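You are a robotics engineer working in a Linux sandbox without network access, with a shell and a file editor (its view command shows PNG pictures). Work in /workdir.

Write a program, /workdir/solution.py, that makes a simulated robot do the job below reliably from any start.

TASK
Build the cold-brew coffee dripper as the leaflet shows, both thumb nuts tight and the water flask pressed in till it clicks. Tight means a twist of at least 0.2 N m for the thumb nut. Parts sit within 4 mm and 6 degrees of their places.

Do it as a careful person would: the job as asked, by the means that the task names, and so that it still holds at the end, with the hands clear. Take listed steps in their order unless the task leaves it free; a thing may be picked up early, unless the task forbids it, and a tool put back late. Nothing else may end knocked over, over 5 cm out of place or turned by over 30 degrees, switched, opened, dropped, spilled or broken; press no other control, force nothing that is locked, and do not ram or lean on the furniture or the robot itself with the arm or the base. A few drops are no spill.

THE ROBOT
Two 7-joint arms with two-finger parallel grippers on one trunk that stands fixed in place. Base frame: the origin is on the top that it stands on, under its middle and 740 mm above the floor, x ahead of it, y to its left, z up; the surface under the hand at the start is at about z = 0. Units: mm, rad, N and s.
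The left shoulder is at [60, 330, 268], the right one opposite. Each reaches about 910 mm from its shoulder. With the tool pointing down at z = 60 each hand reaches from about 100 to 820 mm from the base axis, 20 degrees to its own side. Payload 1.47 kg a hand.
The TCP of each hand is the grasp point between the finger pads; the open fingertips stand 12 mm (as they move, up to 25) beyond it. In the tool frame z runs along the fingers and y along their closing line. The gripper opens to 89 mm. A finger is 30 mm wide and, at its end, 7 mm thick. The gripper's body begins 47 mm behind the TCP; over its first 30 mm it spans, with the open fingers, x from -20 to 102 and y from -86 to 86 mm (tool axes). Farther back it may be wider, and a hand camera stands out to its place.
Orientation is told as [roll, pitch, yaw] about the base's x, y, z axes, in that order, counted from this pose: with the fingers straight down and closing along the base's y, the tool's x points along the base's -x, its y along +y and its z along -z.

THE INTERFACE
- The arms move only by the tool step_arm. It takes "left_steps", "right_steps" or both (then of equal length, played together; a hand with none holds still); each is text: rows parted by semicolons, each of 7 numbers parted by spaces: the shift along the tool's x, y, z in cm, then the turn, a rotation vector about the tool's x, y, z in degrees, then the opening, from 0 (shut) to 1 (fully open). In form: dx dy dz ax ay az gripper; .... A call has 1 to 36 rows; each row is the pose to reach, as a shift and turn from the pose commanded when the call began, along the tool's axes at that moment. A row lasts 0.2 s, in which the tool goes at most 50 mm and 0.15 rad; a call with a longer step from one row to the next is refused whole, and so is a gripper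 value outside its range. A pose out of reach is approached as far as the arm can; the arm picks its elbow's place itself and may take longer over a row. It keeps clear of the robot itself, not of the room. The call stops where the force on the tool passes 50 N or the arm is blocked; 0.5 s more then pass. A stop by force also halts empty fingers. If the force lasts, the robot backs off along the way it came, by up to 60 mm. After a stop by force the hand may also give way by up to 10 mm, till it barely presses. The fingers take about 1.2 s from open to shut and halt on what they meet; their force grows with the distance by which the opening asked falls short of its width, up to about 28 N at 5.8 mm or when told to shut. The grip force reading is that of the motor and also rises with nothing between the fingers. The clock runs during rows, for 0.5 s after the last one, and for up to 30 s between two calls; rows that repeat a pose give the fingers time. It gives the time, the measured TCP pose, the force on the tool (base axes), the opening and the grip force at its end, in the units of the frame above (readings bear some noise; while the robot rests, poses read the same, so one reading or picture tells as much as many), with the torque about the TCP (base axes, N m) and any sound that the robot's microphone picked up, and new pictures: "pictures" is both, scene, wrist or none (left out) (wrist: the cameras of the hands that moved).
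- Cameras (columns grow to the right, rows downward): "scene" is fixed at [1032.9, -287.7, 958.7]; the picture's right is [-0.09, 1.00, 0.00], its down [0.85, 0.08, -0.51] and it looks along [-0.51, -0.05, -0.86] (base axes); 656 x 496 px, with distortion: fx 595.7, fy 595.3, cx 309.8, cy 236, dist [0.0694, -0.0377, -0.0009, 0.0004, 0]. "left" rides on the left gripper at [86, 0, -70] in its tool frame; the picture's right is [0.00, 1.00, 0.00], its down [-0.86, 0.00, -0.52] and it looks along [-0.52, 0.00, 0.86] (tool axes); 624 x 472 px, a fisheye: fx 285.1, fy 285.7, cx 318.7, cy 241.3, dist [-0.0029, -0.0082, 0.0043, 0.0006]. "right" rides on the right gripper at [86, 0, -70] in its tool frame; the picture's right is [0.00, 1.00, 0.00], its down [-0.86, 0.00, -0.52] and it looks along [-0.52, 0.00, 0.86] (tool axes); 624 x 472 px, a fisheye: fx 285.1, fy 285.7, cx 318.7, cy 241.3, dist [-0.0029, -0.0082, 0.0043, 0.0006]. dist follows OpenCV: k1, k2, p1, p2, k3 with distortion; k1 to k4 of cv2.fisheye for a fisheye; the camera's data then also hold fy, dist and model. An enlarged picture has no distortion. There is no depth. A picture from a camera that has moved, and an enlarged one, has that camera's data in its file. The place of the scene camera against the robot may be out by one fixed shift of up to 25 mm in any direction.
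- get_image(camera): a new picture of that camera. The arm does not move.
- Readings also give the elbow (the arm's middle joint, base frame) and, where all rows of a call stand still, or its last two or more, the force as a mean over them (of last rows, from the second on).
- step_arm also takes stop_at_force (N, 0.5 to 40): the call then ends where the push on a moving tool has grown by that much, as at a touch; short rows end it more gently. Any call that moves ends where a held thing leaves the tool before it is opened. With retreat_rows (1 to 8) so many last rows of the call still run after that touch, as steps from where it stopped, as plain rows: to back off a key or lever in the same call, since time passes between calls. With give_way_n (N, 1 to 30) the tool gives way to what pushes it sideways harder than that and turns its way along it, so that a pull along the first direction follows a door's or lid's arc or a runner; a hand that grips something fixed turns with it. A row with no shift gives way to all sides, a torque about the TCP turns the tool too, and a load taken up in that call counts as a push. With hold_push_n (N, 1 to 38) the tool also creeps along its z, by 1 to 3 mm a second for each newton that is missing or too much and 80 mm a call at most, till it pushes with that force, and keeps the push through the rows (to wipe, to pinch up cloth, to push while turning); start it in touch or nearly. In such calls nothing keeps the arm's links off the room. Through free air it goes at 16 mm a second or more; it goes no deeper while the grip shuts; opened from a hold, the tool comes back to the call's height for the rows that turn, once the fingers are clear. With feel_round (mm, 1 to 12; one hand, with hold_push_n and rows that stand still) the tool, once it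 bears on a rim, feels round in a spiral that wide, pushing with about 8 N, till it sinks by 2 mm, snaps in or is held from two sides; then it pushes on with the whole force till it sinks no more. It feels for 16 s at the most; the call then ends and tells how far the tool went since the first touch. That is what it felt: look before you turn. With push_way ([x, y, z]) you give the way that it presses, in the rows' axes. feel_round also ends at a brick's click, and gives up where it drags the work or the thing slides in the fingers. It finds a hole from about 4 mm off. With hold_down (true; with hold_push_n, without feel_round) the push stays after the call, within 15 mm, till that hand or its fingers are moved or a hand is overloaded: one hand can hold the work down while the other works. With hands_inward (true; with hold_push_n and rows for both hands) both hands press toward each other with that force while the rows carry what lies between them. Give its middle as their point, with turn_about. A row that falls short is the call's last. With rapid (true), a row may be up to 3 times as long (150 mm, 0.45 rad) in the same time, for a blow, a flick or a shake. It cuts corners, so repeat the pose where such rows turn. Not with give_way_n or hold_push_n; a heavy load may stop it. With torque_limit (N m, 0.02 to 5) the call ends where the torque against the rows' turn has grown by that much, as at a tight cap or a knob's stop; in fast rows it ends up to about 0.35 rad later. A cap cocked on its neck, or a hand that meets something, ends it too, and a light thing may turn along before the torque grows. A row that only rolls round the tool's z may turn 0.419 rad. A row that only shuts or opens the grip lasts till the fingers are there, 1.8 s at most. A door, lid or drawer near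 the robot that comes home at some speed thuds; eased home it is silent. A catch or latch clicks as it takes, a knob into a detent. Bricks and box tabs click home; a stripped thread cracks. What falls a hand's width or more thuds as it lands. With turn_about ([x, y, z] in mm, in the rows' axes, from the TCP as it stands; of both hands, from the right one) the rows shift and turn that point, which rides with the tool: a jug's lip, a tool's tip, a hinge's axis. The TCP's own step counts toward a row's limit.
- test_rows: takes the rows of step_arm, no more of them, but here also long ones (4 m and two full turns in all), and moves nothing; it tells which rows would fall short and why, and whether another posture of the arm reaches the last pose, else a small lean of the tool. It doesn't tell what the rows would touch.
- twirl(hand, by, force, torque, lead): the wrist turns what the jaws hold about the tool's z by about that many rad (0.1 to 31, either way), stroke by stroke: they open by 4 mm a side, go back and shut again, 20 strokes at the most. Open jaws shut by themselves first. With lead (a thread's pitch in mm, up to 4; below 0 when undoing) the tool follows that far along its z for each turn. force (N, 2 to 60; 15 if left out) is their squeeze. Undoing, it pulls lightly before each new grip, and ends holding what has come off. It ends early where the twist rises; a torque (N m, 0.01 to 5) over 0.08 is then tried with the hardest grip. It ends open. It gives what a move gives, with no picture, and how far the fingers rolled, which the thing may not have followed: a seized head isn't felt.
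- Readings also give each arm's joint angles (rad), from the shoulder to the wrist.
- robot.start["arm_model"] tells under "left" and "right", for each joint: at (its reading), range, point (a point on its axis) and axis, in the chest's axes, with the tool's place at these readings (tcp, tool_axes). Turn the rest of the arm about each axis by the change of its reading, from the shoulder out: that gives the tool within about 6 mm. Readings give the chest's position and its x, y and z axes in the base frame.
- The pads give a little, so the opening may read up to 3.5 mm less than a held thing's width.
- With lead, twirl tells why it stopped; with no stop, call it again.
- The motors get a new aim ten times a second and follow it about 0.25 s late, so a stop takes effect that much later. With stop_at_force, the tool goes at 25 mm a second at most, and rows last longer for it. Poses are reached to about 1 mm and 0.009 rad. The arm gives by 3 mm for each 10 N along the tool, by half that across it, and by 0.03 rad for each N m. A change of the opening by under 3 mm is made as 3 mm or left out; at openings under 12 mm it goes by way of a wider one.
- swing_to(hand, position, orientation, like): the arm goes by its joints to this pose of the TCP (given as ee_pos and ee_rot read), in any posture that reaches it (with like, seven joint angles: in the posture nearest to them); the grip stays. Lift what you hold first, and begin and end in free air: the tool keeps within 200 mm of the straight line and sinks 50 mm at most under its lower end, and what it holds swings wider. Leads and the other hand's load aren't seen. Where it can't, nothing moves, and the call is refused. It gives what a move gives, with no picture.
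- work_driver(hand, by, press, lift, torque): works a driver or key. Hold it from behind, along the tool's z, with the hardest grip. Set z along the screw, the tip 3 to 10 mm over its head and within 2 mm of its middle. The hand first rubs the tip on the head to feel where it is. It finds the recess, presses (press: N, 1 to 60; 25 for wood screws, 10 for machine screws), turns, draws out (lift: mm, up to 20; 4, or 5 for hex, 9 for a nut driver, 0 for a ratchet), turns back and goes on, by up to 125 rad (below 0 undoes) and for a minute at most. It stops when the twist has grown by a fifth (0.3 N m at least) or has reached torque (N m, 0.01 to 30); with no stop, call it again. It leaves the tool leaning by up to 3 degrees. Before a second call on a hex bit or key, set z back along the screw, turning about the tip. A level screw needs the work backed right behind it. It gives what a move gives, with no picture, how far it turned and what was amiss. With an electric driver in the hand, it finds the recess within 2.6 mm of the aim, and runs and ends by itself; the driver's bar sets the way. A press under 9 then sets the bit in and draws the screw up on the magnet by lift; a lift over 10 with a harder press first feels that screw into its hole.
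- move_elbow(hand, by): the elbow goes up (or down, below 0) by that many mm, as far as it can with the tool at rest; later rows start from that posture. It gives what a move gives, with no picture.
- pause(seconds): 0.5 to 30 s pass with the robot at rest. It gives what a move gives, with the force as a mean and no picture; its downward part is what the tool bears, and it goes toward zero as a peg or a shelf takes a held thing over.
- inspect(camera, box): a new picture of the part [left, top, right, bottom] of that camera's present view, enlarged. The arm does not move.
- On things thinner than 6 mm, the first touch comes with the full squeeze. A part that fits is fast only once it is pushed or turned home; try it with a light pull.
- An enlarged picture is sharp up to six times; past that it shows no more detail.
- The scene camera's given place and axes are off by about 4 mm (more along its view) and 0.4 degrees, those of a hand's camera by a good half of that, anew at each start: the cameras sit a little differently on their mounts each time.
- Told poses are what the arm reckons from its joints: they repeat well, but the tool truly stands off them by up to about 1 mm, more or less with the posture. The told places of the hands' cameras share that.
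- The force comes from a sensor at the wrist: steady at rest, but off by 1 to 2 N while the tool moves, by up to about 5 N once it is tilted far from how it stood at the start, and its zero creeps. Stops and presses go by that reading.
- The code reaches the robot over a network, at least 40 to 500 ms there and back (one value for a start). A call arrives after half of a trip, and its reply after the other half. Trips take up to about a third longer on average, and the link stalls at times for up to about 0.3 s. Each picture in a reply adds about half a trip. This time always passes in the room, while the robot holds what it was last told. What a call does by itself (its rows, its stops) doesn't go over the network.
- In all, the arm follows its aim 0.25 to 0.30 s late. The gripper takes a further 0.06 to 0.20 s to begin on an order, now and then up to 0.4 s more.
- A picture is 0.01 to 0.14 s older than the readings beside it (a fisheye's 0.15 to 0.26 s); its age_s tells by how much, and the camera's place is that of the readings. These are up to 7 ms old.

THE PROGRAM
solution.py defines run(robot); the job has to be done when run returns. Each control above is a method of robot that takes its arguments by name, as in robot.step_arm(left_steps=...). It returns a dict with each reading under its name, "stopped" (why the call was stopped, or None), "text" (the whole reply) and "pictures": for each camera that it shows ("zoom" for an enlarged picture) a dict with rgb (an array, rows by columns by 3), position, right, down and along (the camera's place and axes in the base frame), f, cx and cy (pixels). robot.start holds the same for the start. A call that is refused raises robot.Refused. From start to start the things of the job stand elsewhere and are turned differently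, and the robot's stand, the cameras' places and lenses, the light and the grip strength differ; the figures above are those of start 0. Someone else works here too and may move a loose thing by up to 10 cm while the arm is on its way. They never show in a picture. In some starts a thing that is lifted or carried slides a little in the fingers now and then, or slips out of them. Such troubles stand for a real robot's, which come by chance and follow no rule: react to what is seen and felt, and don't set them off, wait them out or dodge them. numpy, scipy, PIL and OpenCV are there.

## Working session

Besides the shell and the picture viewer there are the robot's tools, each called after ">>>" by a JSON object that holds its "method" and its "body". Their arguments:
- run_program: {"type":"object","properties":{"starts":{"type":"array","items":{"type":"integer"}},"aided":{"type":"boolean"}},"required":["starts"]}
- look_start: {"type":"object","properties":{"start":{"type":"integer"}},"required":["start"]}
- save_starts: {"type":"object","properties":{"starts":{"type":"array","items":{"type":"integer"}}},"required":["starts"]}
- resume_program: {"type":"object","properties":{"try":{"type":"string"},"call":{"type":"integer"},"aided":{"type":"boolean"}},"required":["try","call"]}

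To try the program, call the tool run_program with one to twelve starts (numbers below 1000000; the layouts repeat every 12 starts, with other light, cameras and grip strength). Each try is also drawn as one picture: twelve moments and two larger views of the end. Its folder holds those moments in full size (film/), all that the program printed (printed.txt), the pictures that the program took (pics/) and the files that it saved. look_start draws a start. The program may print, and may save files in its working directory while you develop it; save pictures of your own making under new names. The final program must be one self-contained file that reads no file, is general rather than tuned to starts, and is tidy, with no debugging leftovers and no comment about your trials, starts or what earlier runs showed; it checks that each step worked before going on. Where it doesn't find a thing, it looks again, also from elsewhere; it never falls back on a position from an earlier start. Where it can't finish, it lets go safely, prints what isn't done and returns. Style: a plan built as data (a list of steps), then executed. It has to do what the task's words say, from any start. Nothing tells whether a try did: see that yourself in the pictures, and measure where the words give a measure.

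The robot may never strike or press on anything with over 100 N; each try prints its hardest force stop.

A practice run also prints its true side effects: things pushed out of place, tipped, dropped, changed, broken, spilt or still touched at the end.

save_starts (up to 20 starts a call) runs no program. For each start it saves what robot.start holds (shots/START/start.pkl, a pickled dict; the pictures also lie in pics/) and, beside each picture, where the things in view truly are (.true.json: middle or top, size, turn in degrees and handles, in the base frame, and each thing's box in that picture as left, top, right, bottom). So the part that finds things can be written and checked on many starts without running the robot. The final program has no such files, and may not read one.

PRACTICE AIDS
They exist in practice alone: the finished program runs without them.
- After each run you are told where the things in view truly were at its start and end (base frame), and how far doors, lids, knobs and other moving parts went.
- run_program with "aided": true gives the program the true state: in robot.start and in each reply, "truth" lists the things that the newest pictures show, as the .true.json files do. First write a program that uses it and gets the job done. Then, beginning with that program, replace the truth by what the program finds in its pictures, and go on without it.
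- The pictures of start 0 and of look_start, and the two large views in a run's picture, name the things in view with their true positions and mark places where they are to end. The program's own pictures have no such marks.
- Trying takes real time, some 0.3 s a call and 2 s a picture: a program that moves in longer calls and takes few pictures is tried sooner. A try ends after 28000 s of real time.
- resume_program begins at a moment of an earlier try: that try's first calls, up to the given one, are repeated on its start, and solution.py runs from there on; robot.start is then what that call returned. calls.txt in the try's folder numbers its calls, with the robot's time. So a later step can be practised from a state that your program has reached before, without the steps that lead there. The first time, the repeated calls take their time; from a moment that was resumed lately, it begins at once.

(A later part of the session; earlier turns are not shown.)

```bash
cd /workdir; ls; wc -l src/*.py; cat src/00_head.py src/10_geometry.py
```

```text
build.sh
dev
pics
runs
shots
solution.py
src
start0
tt.py
   12 src/00_head.py
  314 src/10_geometry.py
  108 src/20_parts.py
  176 src/30_vision.py
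  205 src/33_finding.py
  163 src/40_arm.py
  300 src/50_planning.py
  135 src/60_rig.py
 1413 total
"""Builds the cold-brew coffee dripper of the leaflet."""

import functools
import itertools
from dataclasses import dataclass, field

import cv2
import numpy as np
from scipy import ndimage
from scipy.sparse import csgraph
from scipy.spatial.transform import Rotation

# ---------------------------------------------------------------- geometry

X, Y, Z = np.eye(3)


def unit(v):
    v = np.asarray(v, float)
    return v / (np.linalg.norm(v, axis=-1, keepdims=True) + 1e-12)


def spin(axis, angle):
    """Rotation matrices about a coordinate axis (0, 1, 2), for any shape of angles in rad."""
    angle = np.asarray(angle, float)
    i, j = (axis + 1) % 3, (axis + 2) % 3
    m = np.zeros(angle.shape + (3, 3))
    m[..., axis, axis] = 1
    m[..., i, i] = m[..., j, j] = np.cos(angle)
    m[..., j, i] = np.sin(angle)
    m[..., i, j] = -np.sin(angle)
    return m


def turn(vector):
    return Rotation.from_rotvec(vector).as_matrix()


def turn_vector(matrix):
    return Rotation.from_matrix(matrix).as_rotvec()


def turn_onto(a, b):
    """The smallest rotation that takes direction a to direction b."""
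    axis = np.cross(a, b)
    if np.linalg.norm(axis) < 1e-9:
        axis = np.cross(a, X if abs(a[0]) < 0.9 else Y)
    return turn(unit(axis) * angle_between(a, b))


def angle_between(a, b):
    return np.arccos(np.clip(np.sum(unit(a) * unit(b), -1), -1, 1))


def wrap(angle):
    return (angle + np.pi) % (2 * np.pi) - np.pi


def heading(angle, rise=0.0):
    return np.array([np.cos(angle) * np.cos(rise), np.sin(angle) * np.cos(rise), np.sin(rise)])


def frame(position=(0, 0, 0), axes=None):
    pose = np.eye(4)
    pose[:3, 3] = position
    if axes is not None:
        pose[:3, :3] = axes
    return pose


def inverse(pose):
    return frame(-pose[:3, 3] @ pose[:3, :3], pose[:3, :3].T)


def shifted(pose, by):
    return frame(pose[:3, 3] + by, pose[:3, :3])


def to_world(pose, points):
    return np.asarray(points, float) @ pose[:3, :3].T + pose[:3, 3]


def carried(poses, points):
    """The same points, carried along by each of several poses."""
    poses = np.asarray(poses)
    return points @ poses[..., :3, :3].swapaxes(-1, -2) + poses[..., None, :3, 3]


def to_local(pose, points):
    return (np.asarray(points, float) - pose[:3, 3]) @ pose[:3, :3]


def blend(a, b, share):
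    rotation = turn(share * turn_vector(b[:3, :3] @ a[:3, :3].T))
    return frame(a[:3, 3] + share * (b[:3, 3] - a[:3, 3]), rotation @ a[:3, :3])


def apart(a, b):
    """Distance (mm) and angle (rad) between two poses."""
    return np.linalg.norm(a[:3, 3] - b[:3, 3]), np.linalg.norm(turn_vector(a[:3, :3].T @ b[:3, :3]))


# ---------------------------------------------------------------- solids


class Region:
    """Signed distance to a plane region that is given as an outline followed by its holes."""

    def __init__(self, loops):
        self.low = loops[0].min(0) - 6
        extent = loops[0].max(0) + 6 - self.low
        self.cell = max(0.1, np.sqrt(extent.prod()) / 600)
        mask = np.zeros(np.ceil(extent / self.cell).astype(int)[::-1] + 1, np.uint8)
        for k, loop in enumerate(loops):
            corners = np.round((loop - self.low) / self.cell * 16).astype(np.int32)
            cv2.fillPoly(mask, [corners], int(k == 0), shift=4)
        outside = cv2.distanceTransform(1 - mask, cv2.DIST_L2, cv2.DIST_MASK_PRECISE)
        inside = cv2.distanceTransform(mask, cv2.DIST_L2, cv2.DIST_MASK_PRECISE)
        self.field = (outside - np.maximum(inside - 1, 0)) * self.cell

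    def __call__(self, u, v):
        u, v = (u - self.low[0]) / self.cell, (v - self.low[1]) / self.cell
        cu, cv = np.clip(u, 0, self.field.shape[1] - 1), np.clip(v, 0, self.field.shape[0] - 1)
        near = self.field[(cv + 0.5).astype(int), (cu + 0.5).astype(int)]
        beyond = np.hypot(u - cu, v - cv) * self.cell
        return np.where(beyond > 0, np.hypot(near - 6, beyond + 6), near)


def spaced(low, high, spacing):
    return np.linspace(low, high, int(np.ceil(np.max(np.abs(high - low)) / spacing)) + 1)


def along_lines(starts, ends, spacing):
    """Evenly spaced points, with their tangents, on straight segments."""
    lengths = np.linalg.norm(ends - starts, axis=1)
    marks = np.concatenate([[0], np.cumsum(lengths)])
    at = np.arange(spacing / 2, marks[-1], spacing)
    index = np.searchsorted(marks, at, side="right") - 1
    tangents = unit(ends - starts)[index]
    return starts[index] + tangents * (at - marks[index])[:, None], tangents


class Slab:
    """A plane region drawn out along z."""

    def __init__(self, loops, bottom, top):
        self.loops, self.bottom, self.top = [np.array(loop, float) for loop in loops], bottom, top
        self.region = Region(self.loops)
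        self.box = np.array([[*self.loops[0].min(0), bottom], [*self.loops[0].max(0), top]])

    def distance(self, p):
        flat = self.region(p[..., 0], p[..., 1])
        rise = np.maximum(self.bottom - p[..., 2], p[..., 2] - self.top)
        return np.minimum(np.maximum(flat, rise), 0) + np.hypot(np.maximum(flat, 0), np.maximum(rise, 0))

    def edges(self, eye, spacing):
        starts, ends = [], []
        for loop in self.loops:
            low, high = (np.insert(loop, 2, z, axis=1) for z in (self.bottom, self.top))
            side = np.roll(low, -1, 0) - low
            sharp = angle_between(side, np.roll(side, 1, 0)) > 0.7
            starts += [low, high, low[sharp]]
            ends += [np.roll(low, -1, 0), np.roll(high, -1, 0), high[sharp]]
        return along_lines(np.vstack(starts), np.vstack(ends), spacing)

    def skin(self, spacing):
        flat = np.vstack([along_lines(loop, np.roll(loop, -1, 0), spacing)[0] for loop in self.loops])
        return np.vstack([np.insert(flat, 2, z, axis=1) for z in spaced(self.bottom, self.top, spacing)])


class Lathe:
    """A profile of (radius, z) corners turned about z."""

    def __init__(self, profile, centre=(0, 0), plain=()):
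        self.profile, self.centre = np.array(profile, float), np.array([*centre, 0.0])
        self.rims = np.array([p for k, p in enumerate(self.profile) if p[0] > 0 and k not in plain])
        mirrored = self.profile.copy()
        mirrored[mirrored[:, 0] == 0, 0] = -30
        self.region = Region([mirrored])
        radius, z = self.profile[:, 0].max(), self.profile[:, 1]
        self.box = self.centre + [[-radius, -radius, z.min()], [radius, radius, z.max()]]

    def distance(self, p):
        return self.region(np.hypot(p[..., 0] - self.centre[0], p[..., 1] - self.centre[1]), p[..., 2])

    def edges(self, eye, spacing):
        points, tangents = [], []
        for radius, z in self.rims:
            a = np.linspace(0, 2 * np.pi, max(8, int(2 * np.pi * radius / spacing)), endpoint=False)
            points.append(np.stack([radius * np.cos(a), radius * np.sin(a), np.full_like(a, z)], 1))
            tangents.append(np.stack([-np.sin(a), np.cos(a), 0 * a], 1))
        eye = eye - self.centre
        for (r0, z0), (r1, z1) in zip(self.profile, self.profile[1:]):
            if z1 - z0 < 0.6 * spacing:
                continue
            cosine = (r0 + (eye[2] - z0) * (r1 - r0) / (z1 - z0)) / (np.hypot(eye[0], eye[1]) + 1e-9)
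            if abs(cosine) < 1:
                rays = np.array([heading(np.arctan2(eye[1], eye[0]) + s * np.arccos(cosine)) for s in (1, -1)])
                outline = along_lines(rays * r0 + Z * z0, rays * r1 + Z * z1, spacing)
                points.append(outline[0])
                tangents.append(outline[1])
        return np.vstack(points) + self.centre, np.vstack(tangents)

    def skin(self, spacing):
        rows = np.vstack([self.rims, along_lines(self.profile[:-1], self.profile[1:], spacing)[0]])
        points = [r * heading(a) + z * Z for r, z in rows for a in spaced(0, 2 * np.pi, spacing / max(r, 1))[1:]]
        return np.array(points) + self.centre


class Taper:
    """A block between two level rectangles, each given as (z, least x, most x, least y, most y)."""

    def __init__(self, one, other):
        self.low, self.high = np.array(sorted([one, other]), float)
        both = np.array([self.low, self.high])
        self.box = np.array([both[:, [1, 3, 0]].min(0), both[:, [2, 4, 0]].max(0)])
        self.slant = 1 / np.hypot(1, (self.high - self.low)[1:] / (self.high - self.low)[0])

    def distance(self, p):
        share = np.clip((p[..., 2] - self.low[0]) / (self.high[0] - self.low[0]), 0, 1)[..., None]
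        sides = (p[..., [0, 0, 1, 1]] - self.low[1:] - share * (self.high - self.low)[1:]) * self.slant
        gaps = np.stack([np.maximum(-sides[..., 0], sides[..., 1]), np.maximum(-sides[..., 2], sides[..., 3]),
                         np.maximum(self.low[0] - p[..., 2], p[..., 2] - self.high[0])])
        return np.minimum(gaps.max(0), 0) + np.linalg.norm(np.maximum(gaps, 0), axis=0)

    def edges(self, eye, spacing):
        low, high = (np.array([[r[1], r[3], r[0]], [r[2], r[3], r[0]], [r[2], r[4], r[0]], [r[1], r[4], r[0]]])
                     for r in (self.low, self.high))
        return along_lines(np.vstack([low, high, low]),
                           np.vstack([np.roll(low, 1, 0), np.roll(high, 1, 0), high]), spacing)

    def skin(self, spacing):
        levels, points = spaced(self.low, self.high, spacing), []
        for k, (z, x0, x1, y0, y1) in enumerate(levels):
            points += [(x, y, z) for x in spaced(x0, x1, spacing) for y in spaced(y0, y1, spacing)
                       if k in (0, len(levels) - 1) or x in (x0, x1) or y in (y0, y1)]
        return np.array(points)


class Balls:
    """A cluster of balls."""

    def __init__(self, middles, radii):
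        self.middles, self.radii = middles, radii
        self.box = np.array([(middles - radii[:, None]).min(0), (middles + radii[:, None]).max(0)])

    def distance(self, p):
        return np.min(np.linalg.norm(p[..., None, :] - self.middles, axis=-1) - self.radii, -1)


class Ground:
    """All that lies under z = 0."""

    box = np.array([[-2e3, -2e3, -1e3], [2e3, 2e3, 0]])

    def distance(self, p):
        return p[..., 2]


class Shape:
    """A union of solids."""

    def __init__(self, *solids):
        self.solids = solids
        self.box = np.array([np.min([s.box[0] for s in solids], 0), np.max([s.box[1] for s in solids], 0)])
        self.middle = self.box.mean(0)
        self.corners = np.array(list(itertools.product(*self.box.T)))
        self.reach = np.linalg.norm(self.box[1] - self.middle)

    def distance(self, points):
        return np.min([s.distance(points) for s in self.solids], 0)

    @functools.cache
    def skin(self, spacing):
        return np.vstack([s.skin(spacing) for s in self.solids])

    def centroid(self):
        return self.skin(self.reach / 20).mean(0)

    def edges(self, eye, spacing):
        """Creases and outlines seen from eye, as points and tangents."""
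        points, tangents = (np.vstack(a) for a in zip(*[s.edges(eye, spacing) for s in self.solids]))
        seen = ~self.hides(points, eye)
        return points[seen], tangents[seen]

    def hides(self, points, eye, margin=-0.3):
        """Which of the points this shape covers from eye."""
        rays = unit(eye - points)
        with np.errstate(divide="ignore", invalid="ignore"):
            cuts = (self.box[:, None] + np.array([-1, 1])[:, None, None] * max(margin, 0) - points) / rays
        at = np.maximum(np.nanmax(cuts.min(0), 1), 0.5)
        end = np.minimum(np.nanmin(cuts.max(0), 1), np.linalg.norm(eye - points, axis=1))
        covered = np.zeros(len(points), bool)
        live = np.flatnonzero(at < end)
        for step in range(60):
            if not len(live):
                break
            gap = self.distance(points[live] + rays[live] * at[live, None]) - margin
            covered[live[gap < 0]] = True
            at[live] += np.maximum(gap, 0.6 + 0.12 * step)
            live = live[(gap >= 0) & (at[live] < end[live])]
        return covered


def circle(radius, x=0.0, start=0.0, end=360.0, y=0.0):
    a = np.radians(np.linspace(start, end, max(4, int(abs(end - start) / 5)), endpoint=end - start < 360))
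    return np.stack([x + radius * np.cos(a), y + radius * np.sin(a)], 1)


def rectangle(length, width, x=0.0, y=0.0, corner=0.0):
    signs = [(1, 1), (-1, 1), (-1, -1), (1, -1)]
    middles = [(x + s * (length / 2 - corner), y + t * (width / 2 - corner)) for s, t in signs]
    if not corner:
        return np.array(middles)
    return np.vstack([circle(corner, mx, 90 * k, 90 * k + 90, my) for k, (mx, my) in enumerate(middles)])


def shelf_outline(length, width, corner, boss):
    bar = rectangle(length, width, corner=corner)
    meet = np.degrees(np.arcsin(width / 2 / boss))
    quarter = len(bar) // 4
    return np.vstack([bar[:quarter], circle(boss, 0, meet, 180 - meet), bar[quarter:3 * quarter],
                      circle(boss, 0, 180 + meet, 360 - meet), bar[3 * quarter:]])
```

```bash
cd /workdir; cat src/20_parts.py src/30_vision.py
```

```text
# ---------------------------------------------------------------- the kit (mm; z is up in the finished dripper)


@dataclass(eq=False)
class Kind:
    name: str
    shape: Shape
    colour: str = ""
    folds: int = 0          # equal turns about z; 0 for a round part
    grip: tuple = ()        # lowest z, highest z and width of the stretch that the pads take
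    leans: tuple = (0, -15, 15, -30, 30, -45, 45, -60, 60, -75, -90, 90)    # degrees between the tool and z


def turned(profile, plain=()):
    return Shape(Lathe(profile, plain=plain))


def block(length, width, x, y, bottom, top):
    return Slab([rectangle(length, width, x, y)], bottom, top)


def ring(inner, outer, bottom, top, centre=(0, 0)):
    return Lathe([(inner, bottom), (outer, bottom), (outer, top), (inner, top)], centre)


SPAN = 75.1
BOARD_TOP = 11.0
SOCKETS = [rectangle(16.8, 16.8, x) for x in (SPAN, -SPAN)]

PLINTH = Kind("plinth", Shape(Slab([rectangle(210, 110, corner=12.5), *SOCKETS], 2, 34), ring(30.15, 34, 34, 38.1)),
              "walnut", 2)
POST = Kind("post", Shape(block(16, 16, 0, 0, 0, 124), block(12, 12, 0, 0, 124, 222),
                          Lathe([(0, 222), (3.7, 222), (3.7, 245), (2.7, 246), (0, 246)], plain=(1, 2))),
            "beech", 4, (62, 122, 16), (-45, -55, -65, -90, 75, 90))
WIDE_SHELF = Kind("wide shelf", Shape(Slab([shelf_outline(190, 34, 8.5, 37), circle(23.3),
                                            rectangle(13, 13, SPAN), rectangle(13, 13, -SPAN)], 0.3, 10)),
                  "walnut", 2, (0, 10, 74), (0,))
NARROW_SHELF = Kind("narrow shelf", Shape(Slab([shelf_outline(190, 34, 8.5, 27), circle(13.4),
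                                                circle(4.5, SPAN), circle(4.5, -SPAN)], 0.3, 10)),
                    "walnut", 2, (0, 10, 54), (0,))
CARAFE = Kind("carafe", turned([(0, 0), (27, 0), (29, 2), (29, 51), (22, 69), (24, 77), (24, 79), (22, 79),
                                (20, 69), (27, 51), (27, 4), (0, 4)], plain=(1, 3, 4, 5, 7, 8, 9, 10)),
              "green", 0, (3, 51, 58))
GLASS = Kind("grounds glass", turned([(0, 0), (21.3, 0), (22.5, 1.4), (22.5, 22), (27.5, 22), (27.5, 70), (25, 70),
                                      (25, 45.1), (0, 45.1)], plain=(1,)),
             "coffee", 0, (22, 70, 55))
SIEVE = Kind("sieve", turned([(0, 0), (23, 0), (23, 2.8), (3, 2.8), (3, 24), (8, 24), (8, 39), (7, 40), (0, 40)]),
             "steel", 0, (24, 39, 16))
NUT = Kind("thumb nut", turned([(4.25, 0), (9, 0), (9, 4), (13.6, 4), (13.6, 16), (4.25, 16)]),
           "brass", 0, (4, 16, 27))
VALVE = Kind("valve", turned([(0, 0), (1.4, 0), (3, 9), (12.7, 9), (12.7, 28), (20.75, 28), (20.75, 46), (16.3, 46),
                              (15.4, 45), (15.4, 32), (0, 32)], plain=(2, 9)),
             "brass", 0, (28, 46, 41.5))
FLASK = Kind("flask", turned([(0, 0), (14.2, 0), (15, 0.8), (15, 16.7), (29, 27.8), (29, 85), (26.5, 85), (26.5, 30),
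                              (0, 30)], plain=(1, 7)),
             "blue", 0, (28, 85, 58))
LID = Kind("lid", turned([(0, 0), (25.8, 0), (25.8, 7), (29, 7), (29, 12), (28, 13), (7.9, 13), (10, 28), (8, 30),
                          (0, 30)], plain=(1, 2, 5)),
           "walnut", 0, (15, 29, 20))

TALL_HOLDER, LOW_HOLDER = (300, -110), (300, -25)
TABLE = Kind("table", Shape(Ground()))
BOARD = Kind("parts board", Shape(block(740, 340, 0, 0, 0, BOARD_TOP)), "grey", 2)
FIXTURES = Kind("rails and holders",
                Shape(block(10, 115, -100, -92.5, BOARD_TOP, 19), block(10, 115, 60, -92.5, BOARD_TOP, 21),
                      block(180, 10, -255, 95, BOARD_TOP, 19), block(180, 10, -255, -15, BOARD_TOP, 19),
                      ring(13.4, 19, BOARD_TOP, 39, TALL_HOLDER), ring(15.8, 22, BOARD_TOP, 23, LOW_HOLDER)),
                "", 1)
LEAFLET = Kind("leaflet", Shape(Taper((0, -210, 210, -99, -93), (267, -210, 210, 37, 43)),
                                Taper((0, -210, 210, -97, 97), (6, -210, 210, -97, 97))), "paper", 1)
MAST = Kind("mast", Shape(Lathe([(0, 0), (52, 0), (52, 55), (42, 75), (30, 100), (0, 100)]),
                          block(190, 56, -12, 0, 100, 130), Taper((130, -22, 20, -18, 18), (900, -140, 20, -18, 18))))
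STAND = Kind("arm base", turned([(0, 0), (63, 0), (63, 12), (46, 12), (46, 320), (0, 320)]))


@dataclass(eq=False)
class Body:
    kind: Kind
    pose: np.ndarray
    fitted: bool = False    # true once it is part of the dripper

    @property
    def shape(self):
        return self.kind.shape

    @property
    def middle(self):
        return to_world(self.pose, self.shape.middle)

    @property
    def tilt(self):
        return angle_between(self.pose[:3, 2], Z)


def gaps(points, bodies, limit=28.0):
    """Distances from points to the nearest of the bodies; limit where that is farther."""
    flat = points.reshape(-1, 3)
    least = np.full(len(flat), float(limit))
    low, high = flat.min(0), flat.max(0)
    for body in bodies:
        corners = to_world(body.pose, body.shape.corners)
        start, end = corners.min(0) - limit, corners.max(0) + limit
        if np.all(start < high) and np.all(end > low):
            near = np.flatnonzero(np.all((flat > start) & (flat < end), 1))
            least[near] = np.minimum(least[near], body.shape.distance(to_local(body.pose, flat[near])))
    return least.reshape(points.shape[:-1])


# ---------------------------------------------------------------- pictures

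EDGE_SLOPE = 0.02       # change of tone per pixel at which an edge begins to count


def told_pose(picture):
    axes = np.array([picture["right"], picture["down"], picture["along"]]).T
    return frame(picture["position"], Rotation.from_matrix(axes).as_matrix())


class View:
    """A picture with the pose of its camera (axes: right, down, along).

    Blinds are (shape, pose, margin) of what stood in the way; grey is the tone of the parts board in this camera.
    """

    def __init__(self, picture, camera, blinds=(), grey=None):
        self.rgb, self.camera, self.blinds, self.grey = picture["rgb"], camera, list(blinds), grey
        self.focal = np.array([picture["f"], picture.get("fy", picture["f"])])
        self.centre = np.array([picture["cx"], picture["cy"]])
        self.model, self.dist = picture.get("model"), picture.get("dist")
        self.smoothed = {}

    @property
    def eye(self):
        return self.camera[:3, 3]

    def project(self, points):
        p = to_local(self.camera, points)
        off, depth = np.hypot(p[..., 0], p[..., 1]) + 1e-9, np.maximum(p[..., 2], 1e-3)
        if self.model == "fisheye":
            angle = np.arctan2(off, p[..., 2])
            scale = angle * np.polyval([*self.dist[::-1], 1], np.minimum(angle, 1.4) ** 2) / off
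        elif self.model:
            scale = np.polyval([self.dist[1], self.dist[0], 1], np.minimum(off / depth, 1) ** 2) / depth
        else:
            scale = 1 / depth
        return p[..., :2] * scale[..., None] * self.focal + self.centre

    def contains(self, pixels, border=3):
        size = np.array(self.rgb.shape[1::-1])
        inside = np.all((pixels > border) & (pixels < size - 1 - border), -1)
        if self.model == "fisheye":
            inside &= np.linalg.norm(pixels - self.centre, axis=-1) < 300 - border
        return inside

    def shows(self, points, others=()):
        """Which points lie in the picture, covered neither by the hand nor by other bodies."""
        seen = self.contains(self.project(points))
        for shape, pose, margin in [*self.blinds, *others]:
            if seen.any():
                seen[seen] = ~shape.hides(to_local(pose, points[seen]), to_local(pose, self.eye), margin)
        return seen

    def sample(self, image, pixels):
        flat = np.clip(pixels, -9, 9999).reshape(-1, 2).astype(np.float32)
        rows = np.resize(flat, (len(flat) // 1000 + 1, 1000, 2))
        values = cv2.remap(image, rows, None, cv2.INTER_LINEAR, borderMode=cv2.BORDER_REPLICATE)
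        return values.reshape(-1, *image.shape[2:])[:len(flat)].reshape(pixels.shape[:-1] + image.shape[2:])

    def smooth(self, sigma):
        if sigma not in self.smoothed:
            self.smoothed[sigma] = cv2.GaussianBlur(np.log(self.rgb.astype(np.float32) + 20), (0, 0), sigma)
        return self.smoothed[sigma]

    def match_edges(self, points, tangents, reach):
        """Looks for an edge across each model edge, within reach (mm).

        Gives the direction in space in which each point would have to move, how far (mm),
        the size of a pixel there (mm) and how distinct the edge is (0 to 1).
        """
        rays = unit(points - self.eye)
        normals = unit(np.cross(tangents, rays))
        pixels = self.project(points)
        ahead = unit(self.project(points + 0.1 * tangents) - pixels)
        across = np.stack([-ahead[:, 1], ahead[:, 0]], 1)
        gain = np.sum((self.project(points + 0.1 * normals) - pixels) * across, 1) / 0.1
        gain = np.where(np.abs(gain) < 1e-3, 1e-3, gain)
        span = max(2.5, reach * np.median(np.abs(gain)))
        stride = max(0.5, span / 14)
        steps = np.arange(-np.ceil(span / stride) - 3, np.ceil(span / stride) + 4) * stride
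        image = self.smooth(0.8 if stride < 1 else 1.4 if stride < 2 else 2.4)
        grid = pixels[:, None] + steps[None, :, None] * across[:, None]
        strips = [self.sample(image, grid + k * max(1.5, stride) * ahead[:, None]) for k in (-2, -1, 0, 1, 2)]
        slopes = np.diff(np.mean(strips, 0), axis=1)
        slopes = np.linalg.norm(slopes[:, 1:] + slopes[:, :-1], axis=2) / (2 * stride) * max(1, stride)
        inner, offsets = slopes[:, 1:-1], steps[2:-2]
        peak = (inner >= slopes[:, :-2]) & (inner > slopes[:, 2:])
        distinct = inner ** 2 / (inner ** 2 + EDGE_SLOPE ** 2)
        best = np.argmax(peak * distinct * inner ** 0.25 * np.exp(-(offsets / span) ** 2), 1)
        row = np.arange(len(points))
        left, mid, right = (slopes[row, best + k] for k in range(3))
        found = offsets[best] + stride * np.clip((left - right) / (2 * (left + right - 2 * mid) - 1e-9), -0.5, 0.5)
        usable = peak[row, best] & (np.abs(np.sum(tangents * rays, 1)) < 0.97)
        return normals, found / gain, 1 / np.abs(gain), distinct[row, best] * usable


def visible_edges(shape, pose, view, others, spacing):
    points, tangents = shape.edges(to_local(pose, view.eye), spacing)
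    seen = view.shows(to_world(pose, points), others)
    return points[seen], tangents[seen]


def as_blinds(bodies):
    return [(body.shape, body.pose, 1.0) for body in bodies]


class Belief:
    """A pose to be fitted, and how far (mm, rad) it may be off along and about the axes of a pivot frame."""

    def __init__(self, pose, shift, twist, pivot=None):
        self.pivot = np.eye(4) if pivot is None else pivot
        self.prior = self.centre = pose @ self.pivot
        self.stiffness = np.concatenate([np.broadcast_to(shift, 3), np.broadcast_to(twist, 3)]) ** -2.0

    @property
    def pose(self):
        return self.centre @ inverse(self.pivot)

    @property
    def departure(self):
        change = inverse(self.prior) @ self.centre
        return np.concatenate([change[:3, 3], turn_vector(change[:3, :3])])

    def nudge(self, step):
        self.centre = self.centre @ frame(step[:3], turn(step[3:]))


def sway(pose, points, normals):
    """How far points move along their normals as a frame shifts along and turns about its axes."""
    normals = normals @ pose[:3, :3]
    return np.hstack([normals, np.cross(to_local(pose, points), normals)])


def fit(shape, belief, views, others=(), reaches=(3, 2, 1.2, 0.8, 0.6), correction=None):
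    """Moves a belief till the shape's edges lie on those of the views; gives the share of edges that agree.

    With a belief about a correction of the camera's mount, that is fitted too and the views are corrected.
    """
    plain = [view.camera for view in views]
    slack = [Belief(np.eye(4), 0.3, 1e-4) for _ in views] if correction else []
    beliefs = [belief, correction, *slack] if correction else [belief]
    stiffness = np.concatenate([b.stiffness for b in beliefs])
    agreement = 0.0
    for reach in reaches:
        rows = []
        for k, view in enumerate(views):
            points, tangents = visible_edges(shape, belief.pose, view, others, max(1.5, shape.reach / 45))
            if len(points) < 8:
                continue
            points = to_world(belief.pose, points)
            normals, offsets, pixel, distinct = view.match_edges(points, tangents @ belief.pose[:3, :3].T, reach)
            jacobian = np.zeros((len(points), len(stiffness)))
            jacobian[:, :6] = sway(belief.centre, points, normals)
            if correction:
                jacobian[:, 6:12] = jacobian[:, 12 + 6 * k:18 + 6 * k] = -sway(view.camera, points, normals)
            trust = distinct * min(1, 150 / len(points)) / (0.1 ** 2 + (0.7 * pixel) ** 2)
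            rows.append((jacobian, offsets, pixel, distinct, trust))
        if not rows:
            return 0.0
        jacobian, offsets, pixel, distinct, trust = (np.concatenate(column) for column in zip(*rows))
        pull = stiffness * np.concatenate([b.departure for b in beliefs])
        step = np.zeros(len(stiffness))
        for k in range(8):
            scale = np.maximum(np.hypot(0.5 * pixel, 0.12), reach / 2 * 0.8 ** k)
            weights = trust / (1 + ((offsets - jacobian @ step) / scale) ** 2) ** 2
            step = np.linalg.solve(jacobian.T @ (jacobian * weights[:, None]) + np.diag(stiffness),
                                   jacobian.T @ (weights * offsets) - pull)
        for b, part in zip(beliefs, step.reshape(-1, 6)):
            b.nudge(part)
        for view, camera, own in zip(views, plain, slack):
            view.camera = camera @ correction.pose @ own.pose
        agreement = np.mean(distinct * (np.abs(offsets - jacobian @ step) < np.hypot(0.8 * pixel, 0.3)))
    return agreement
```

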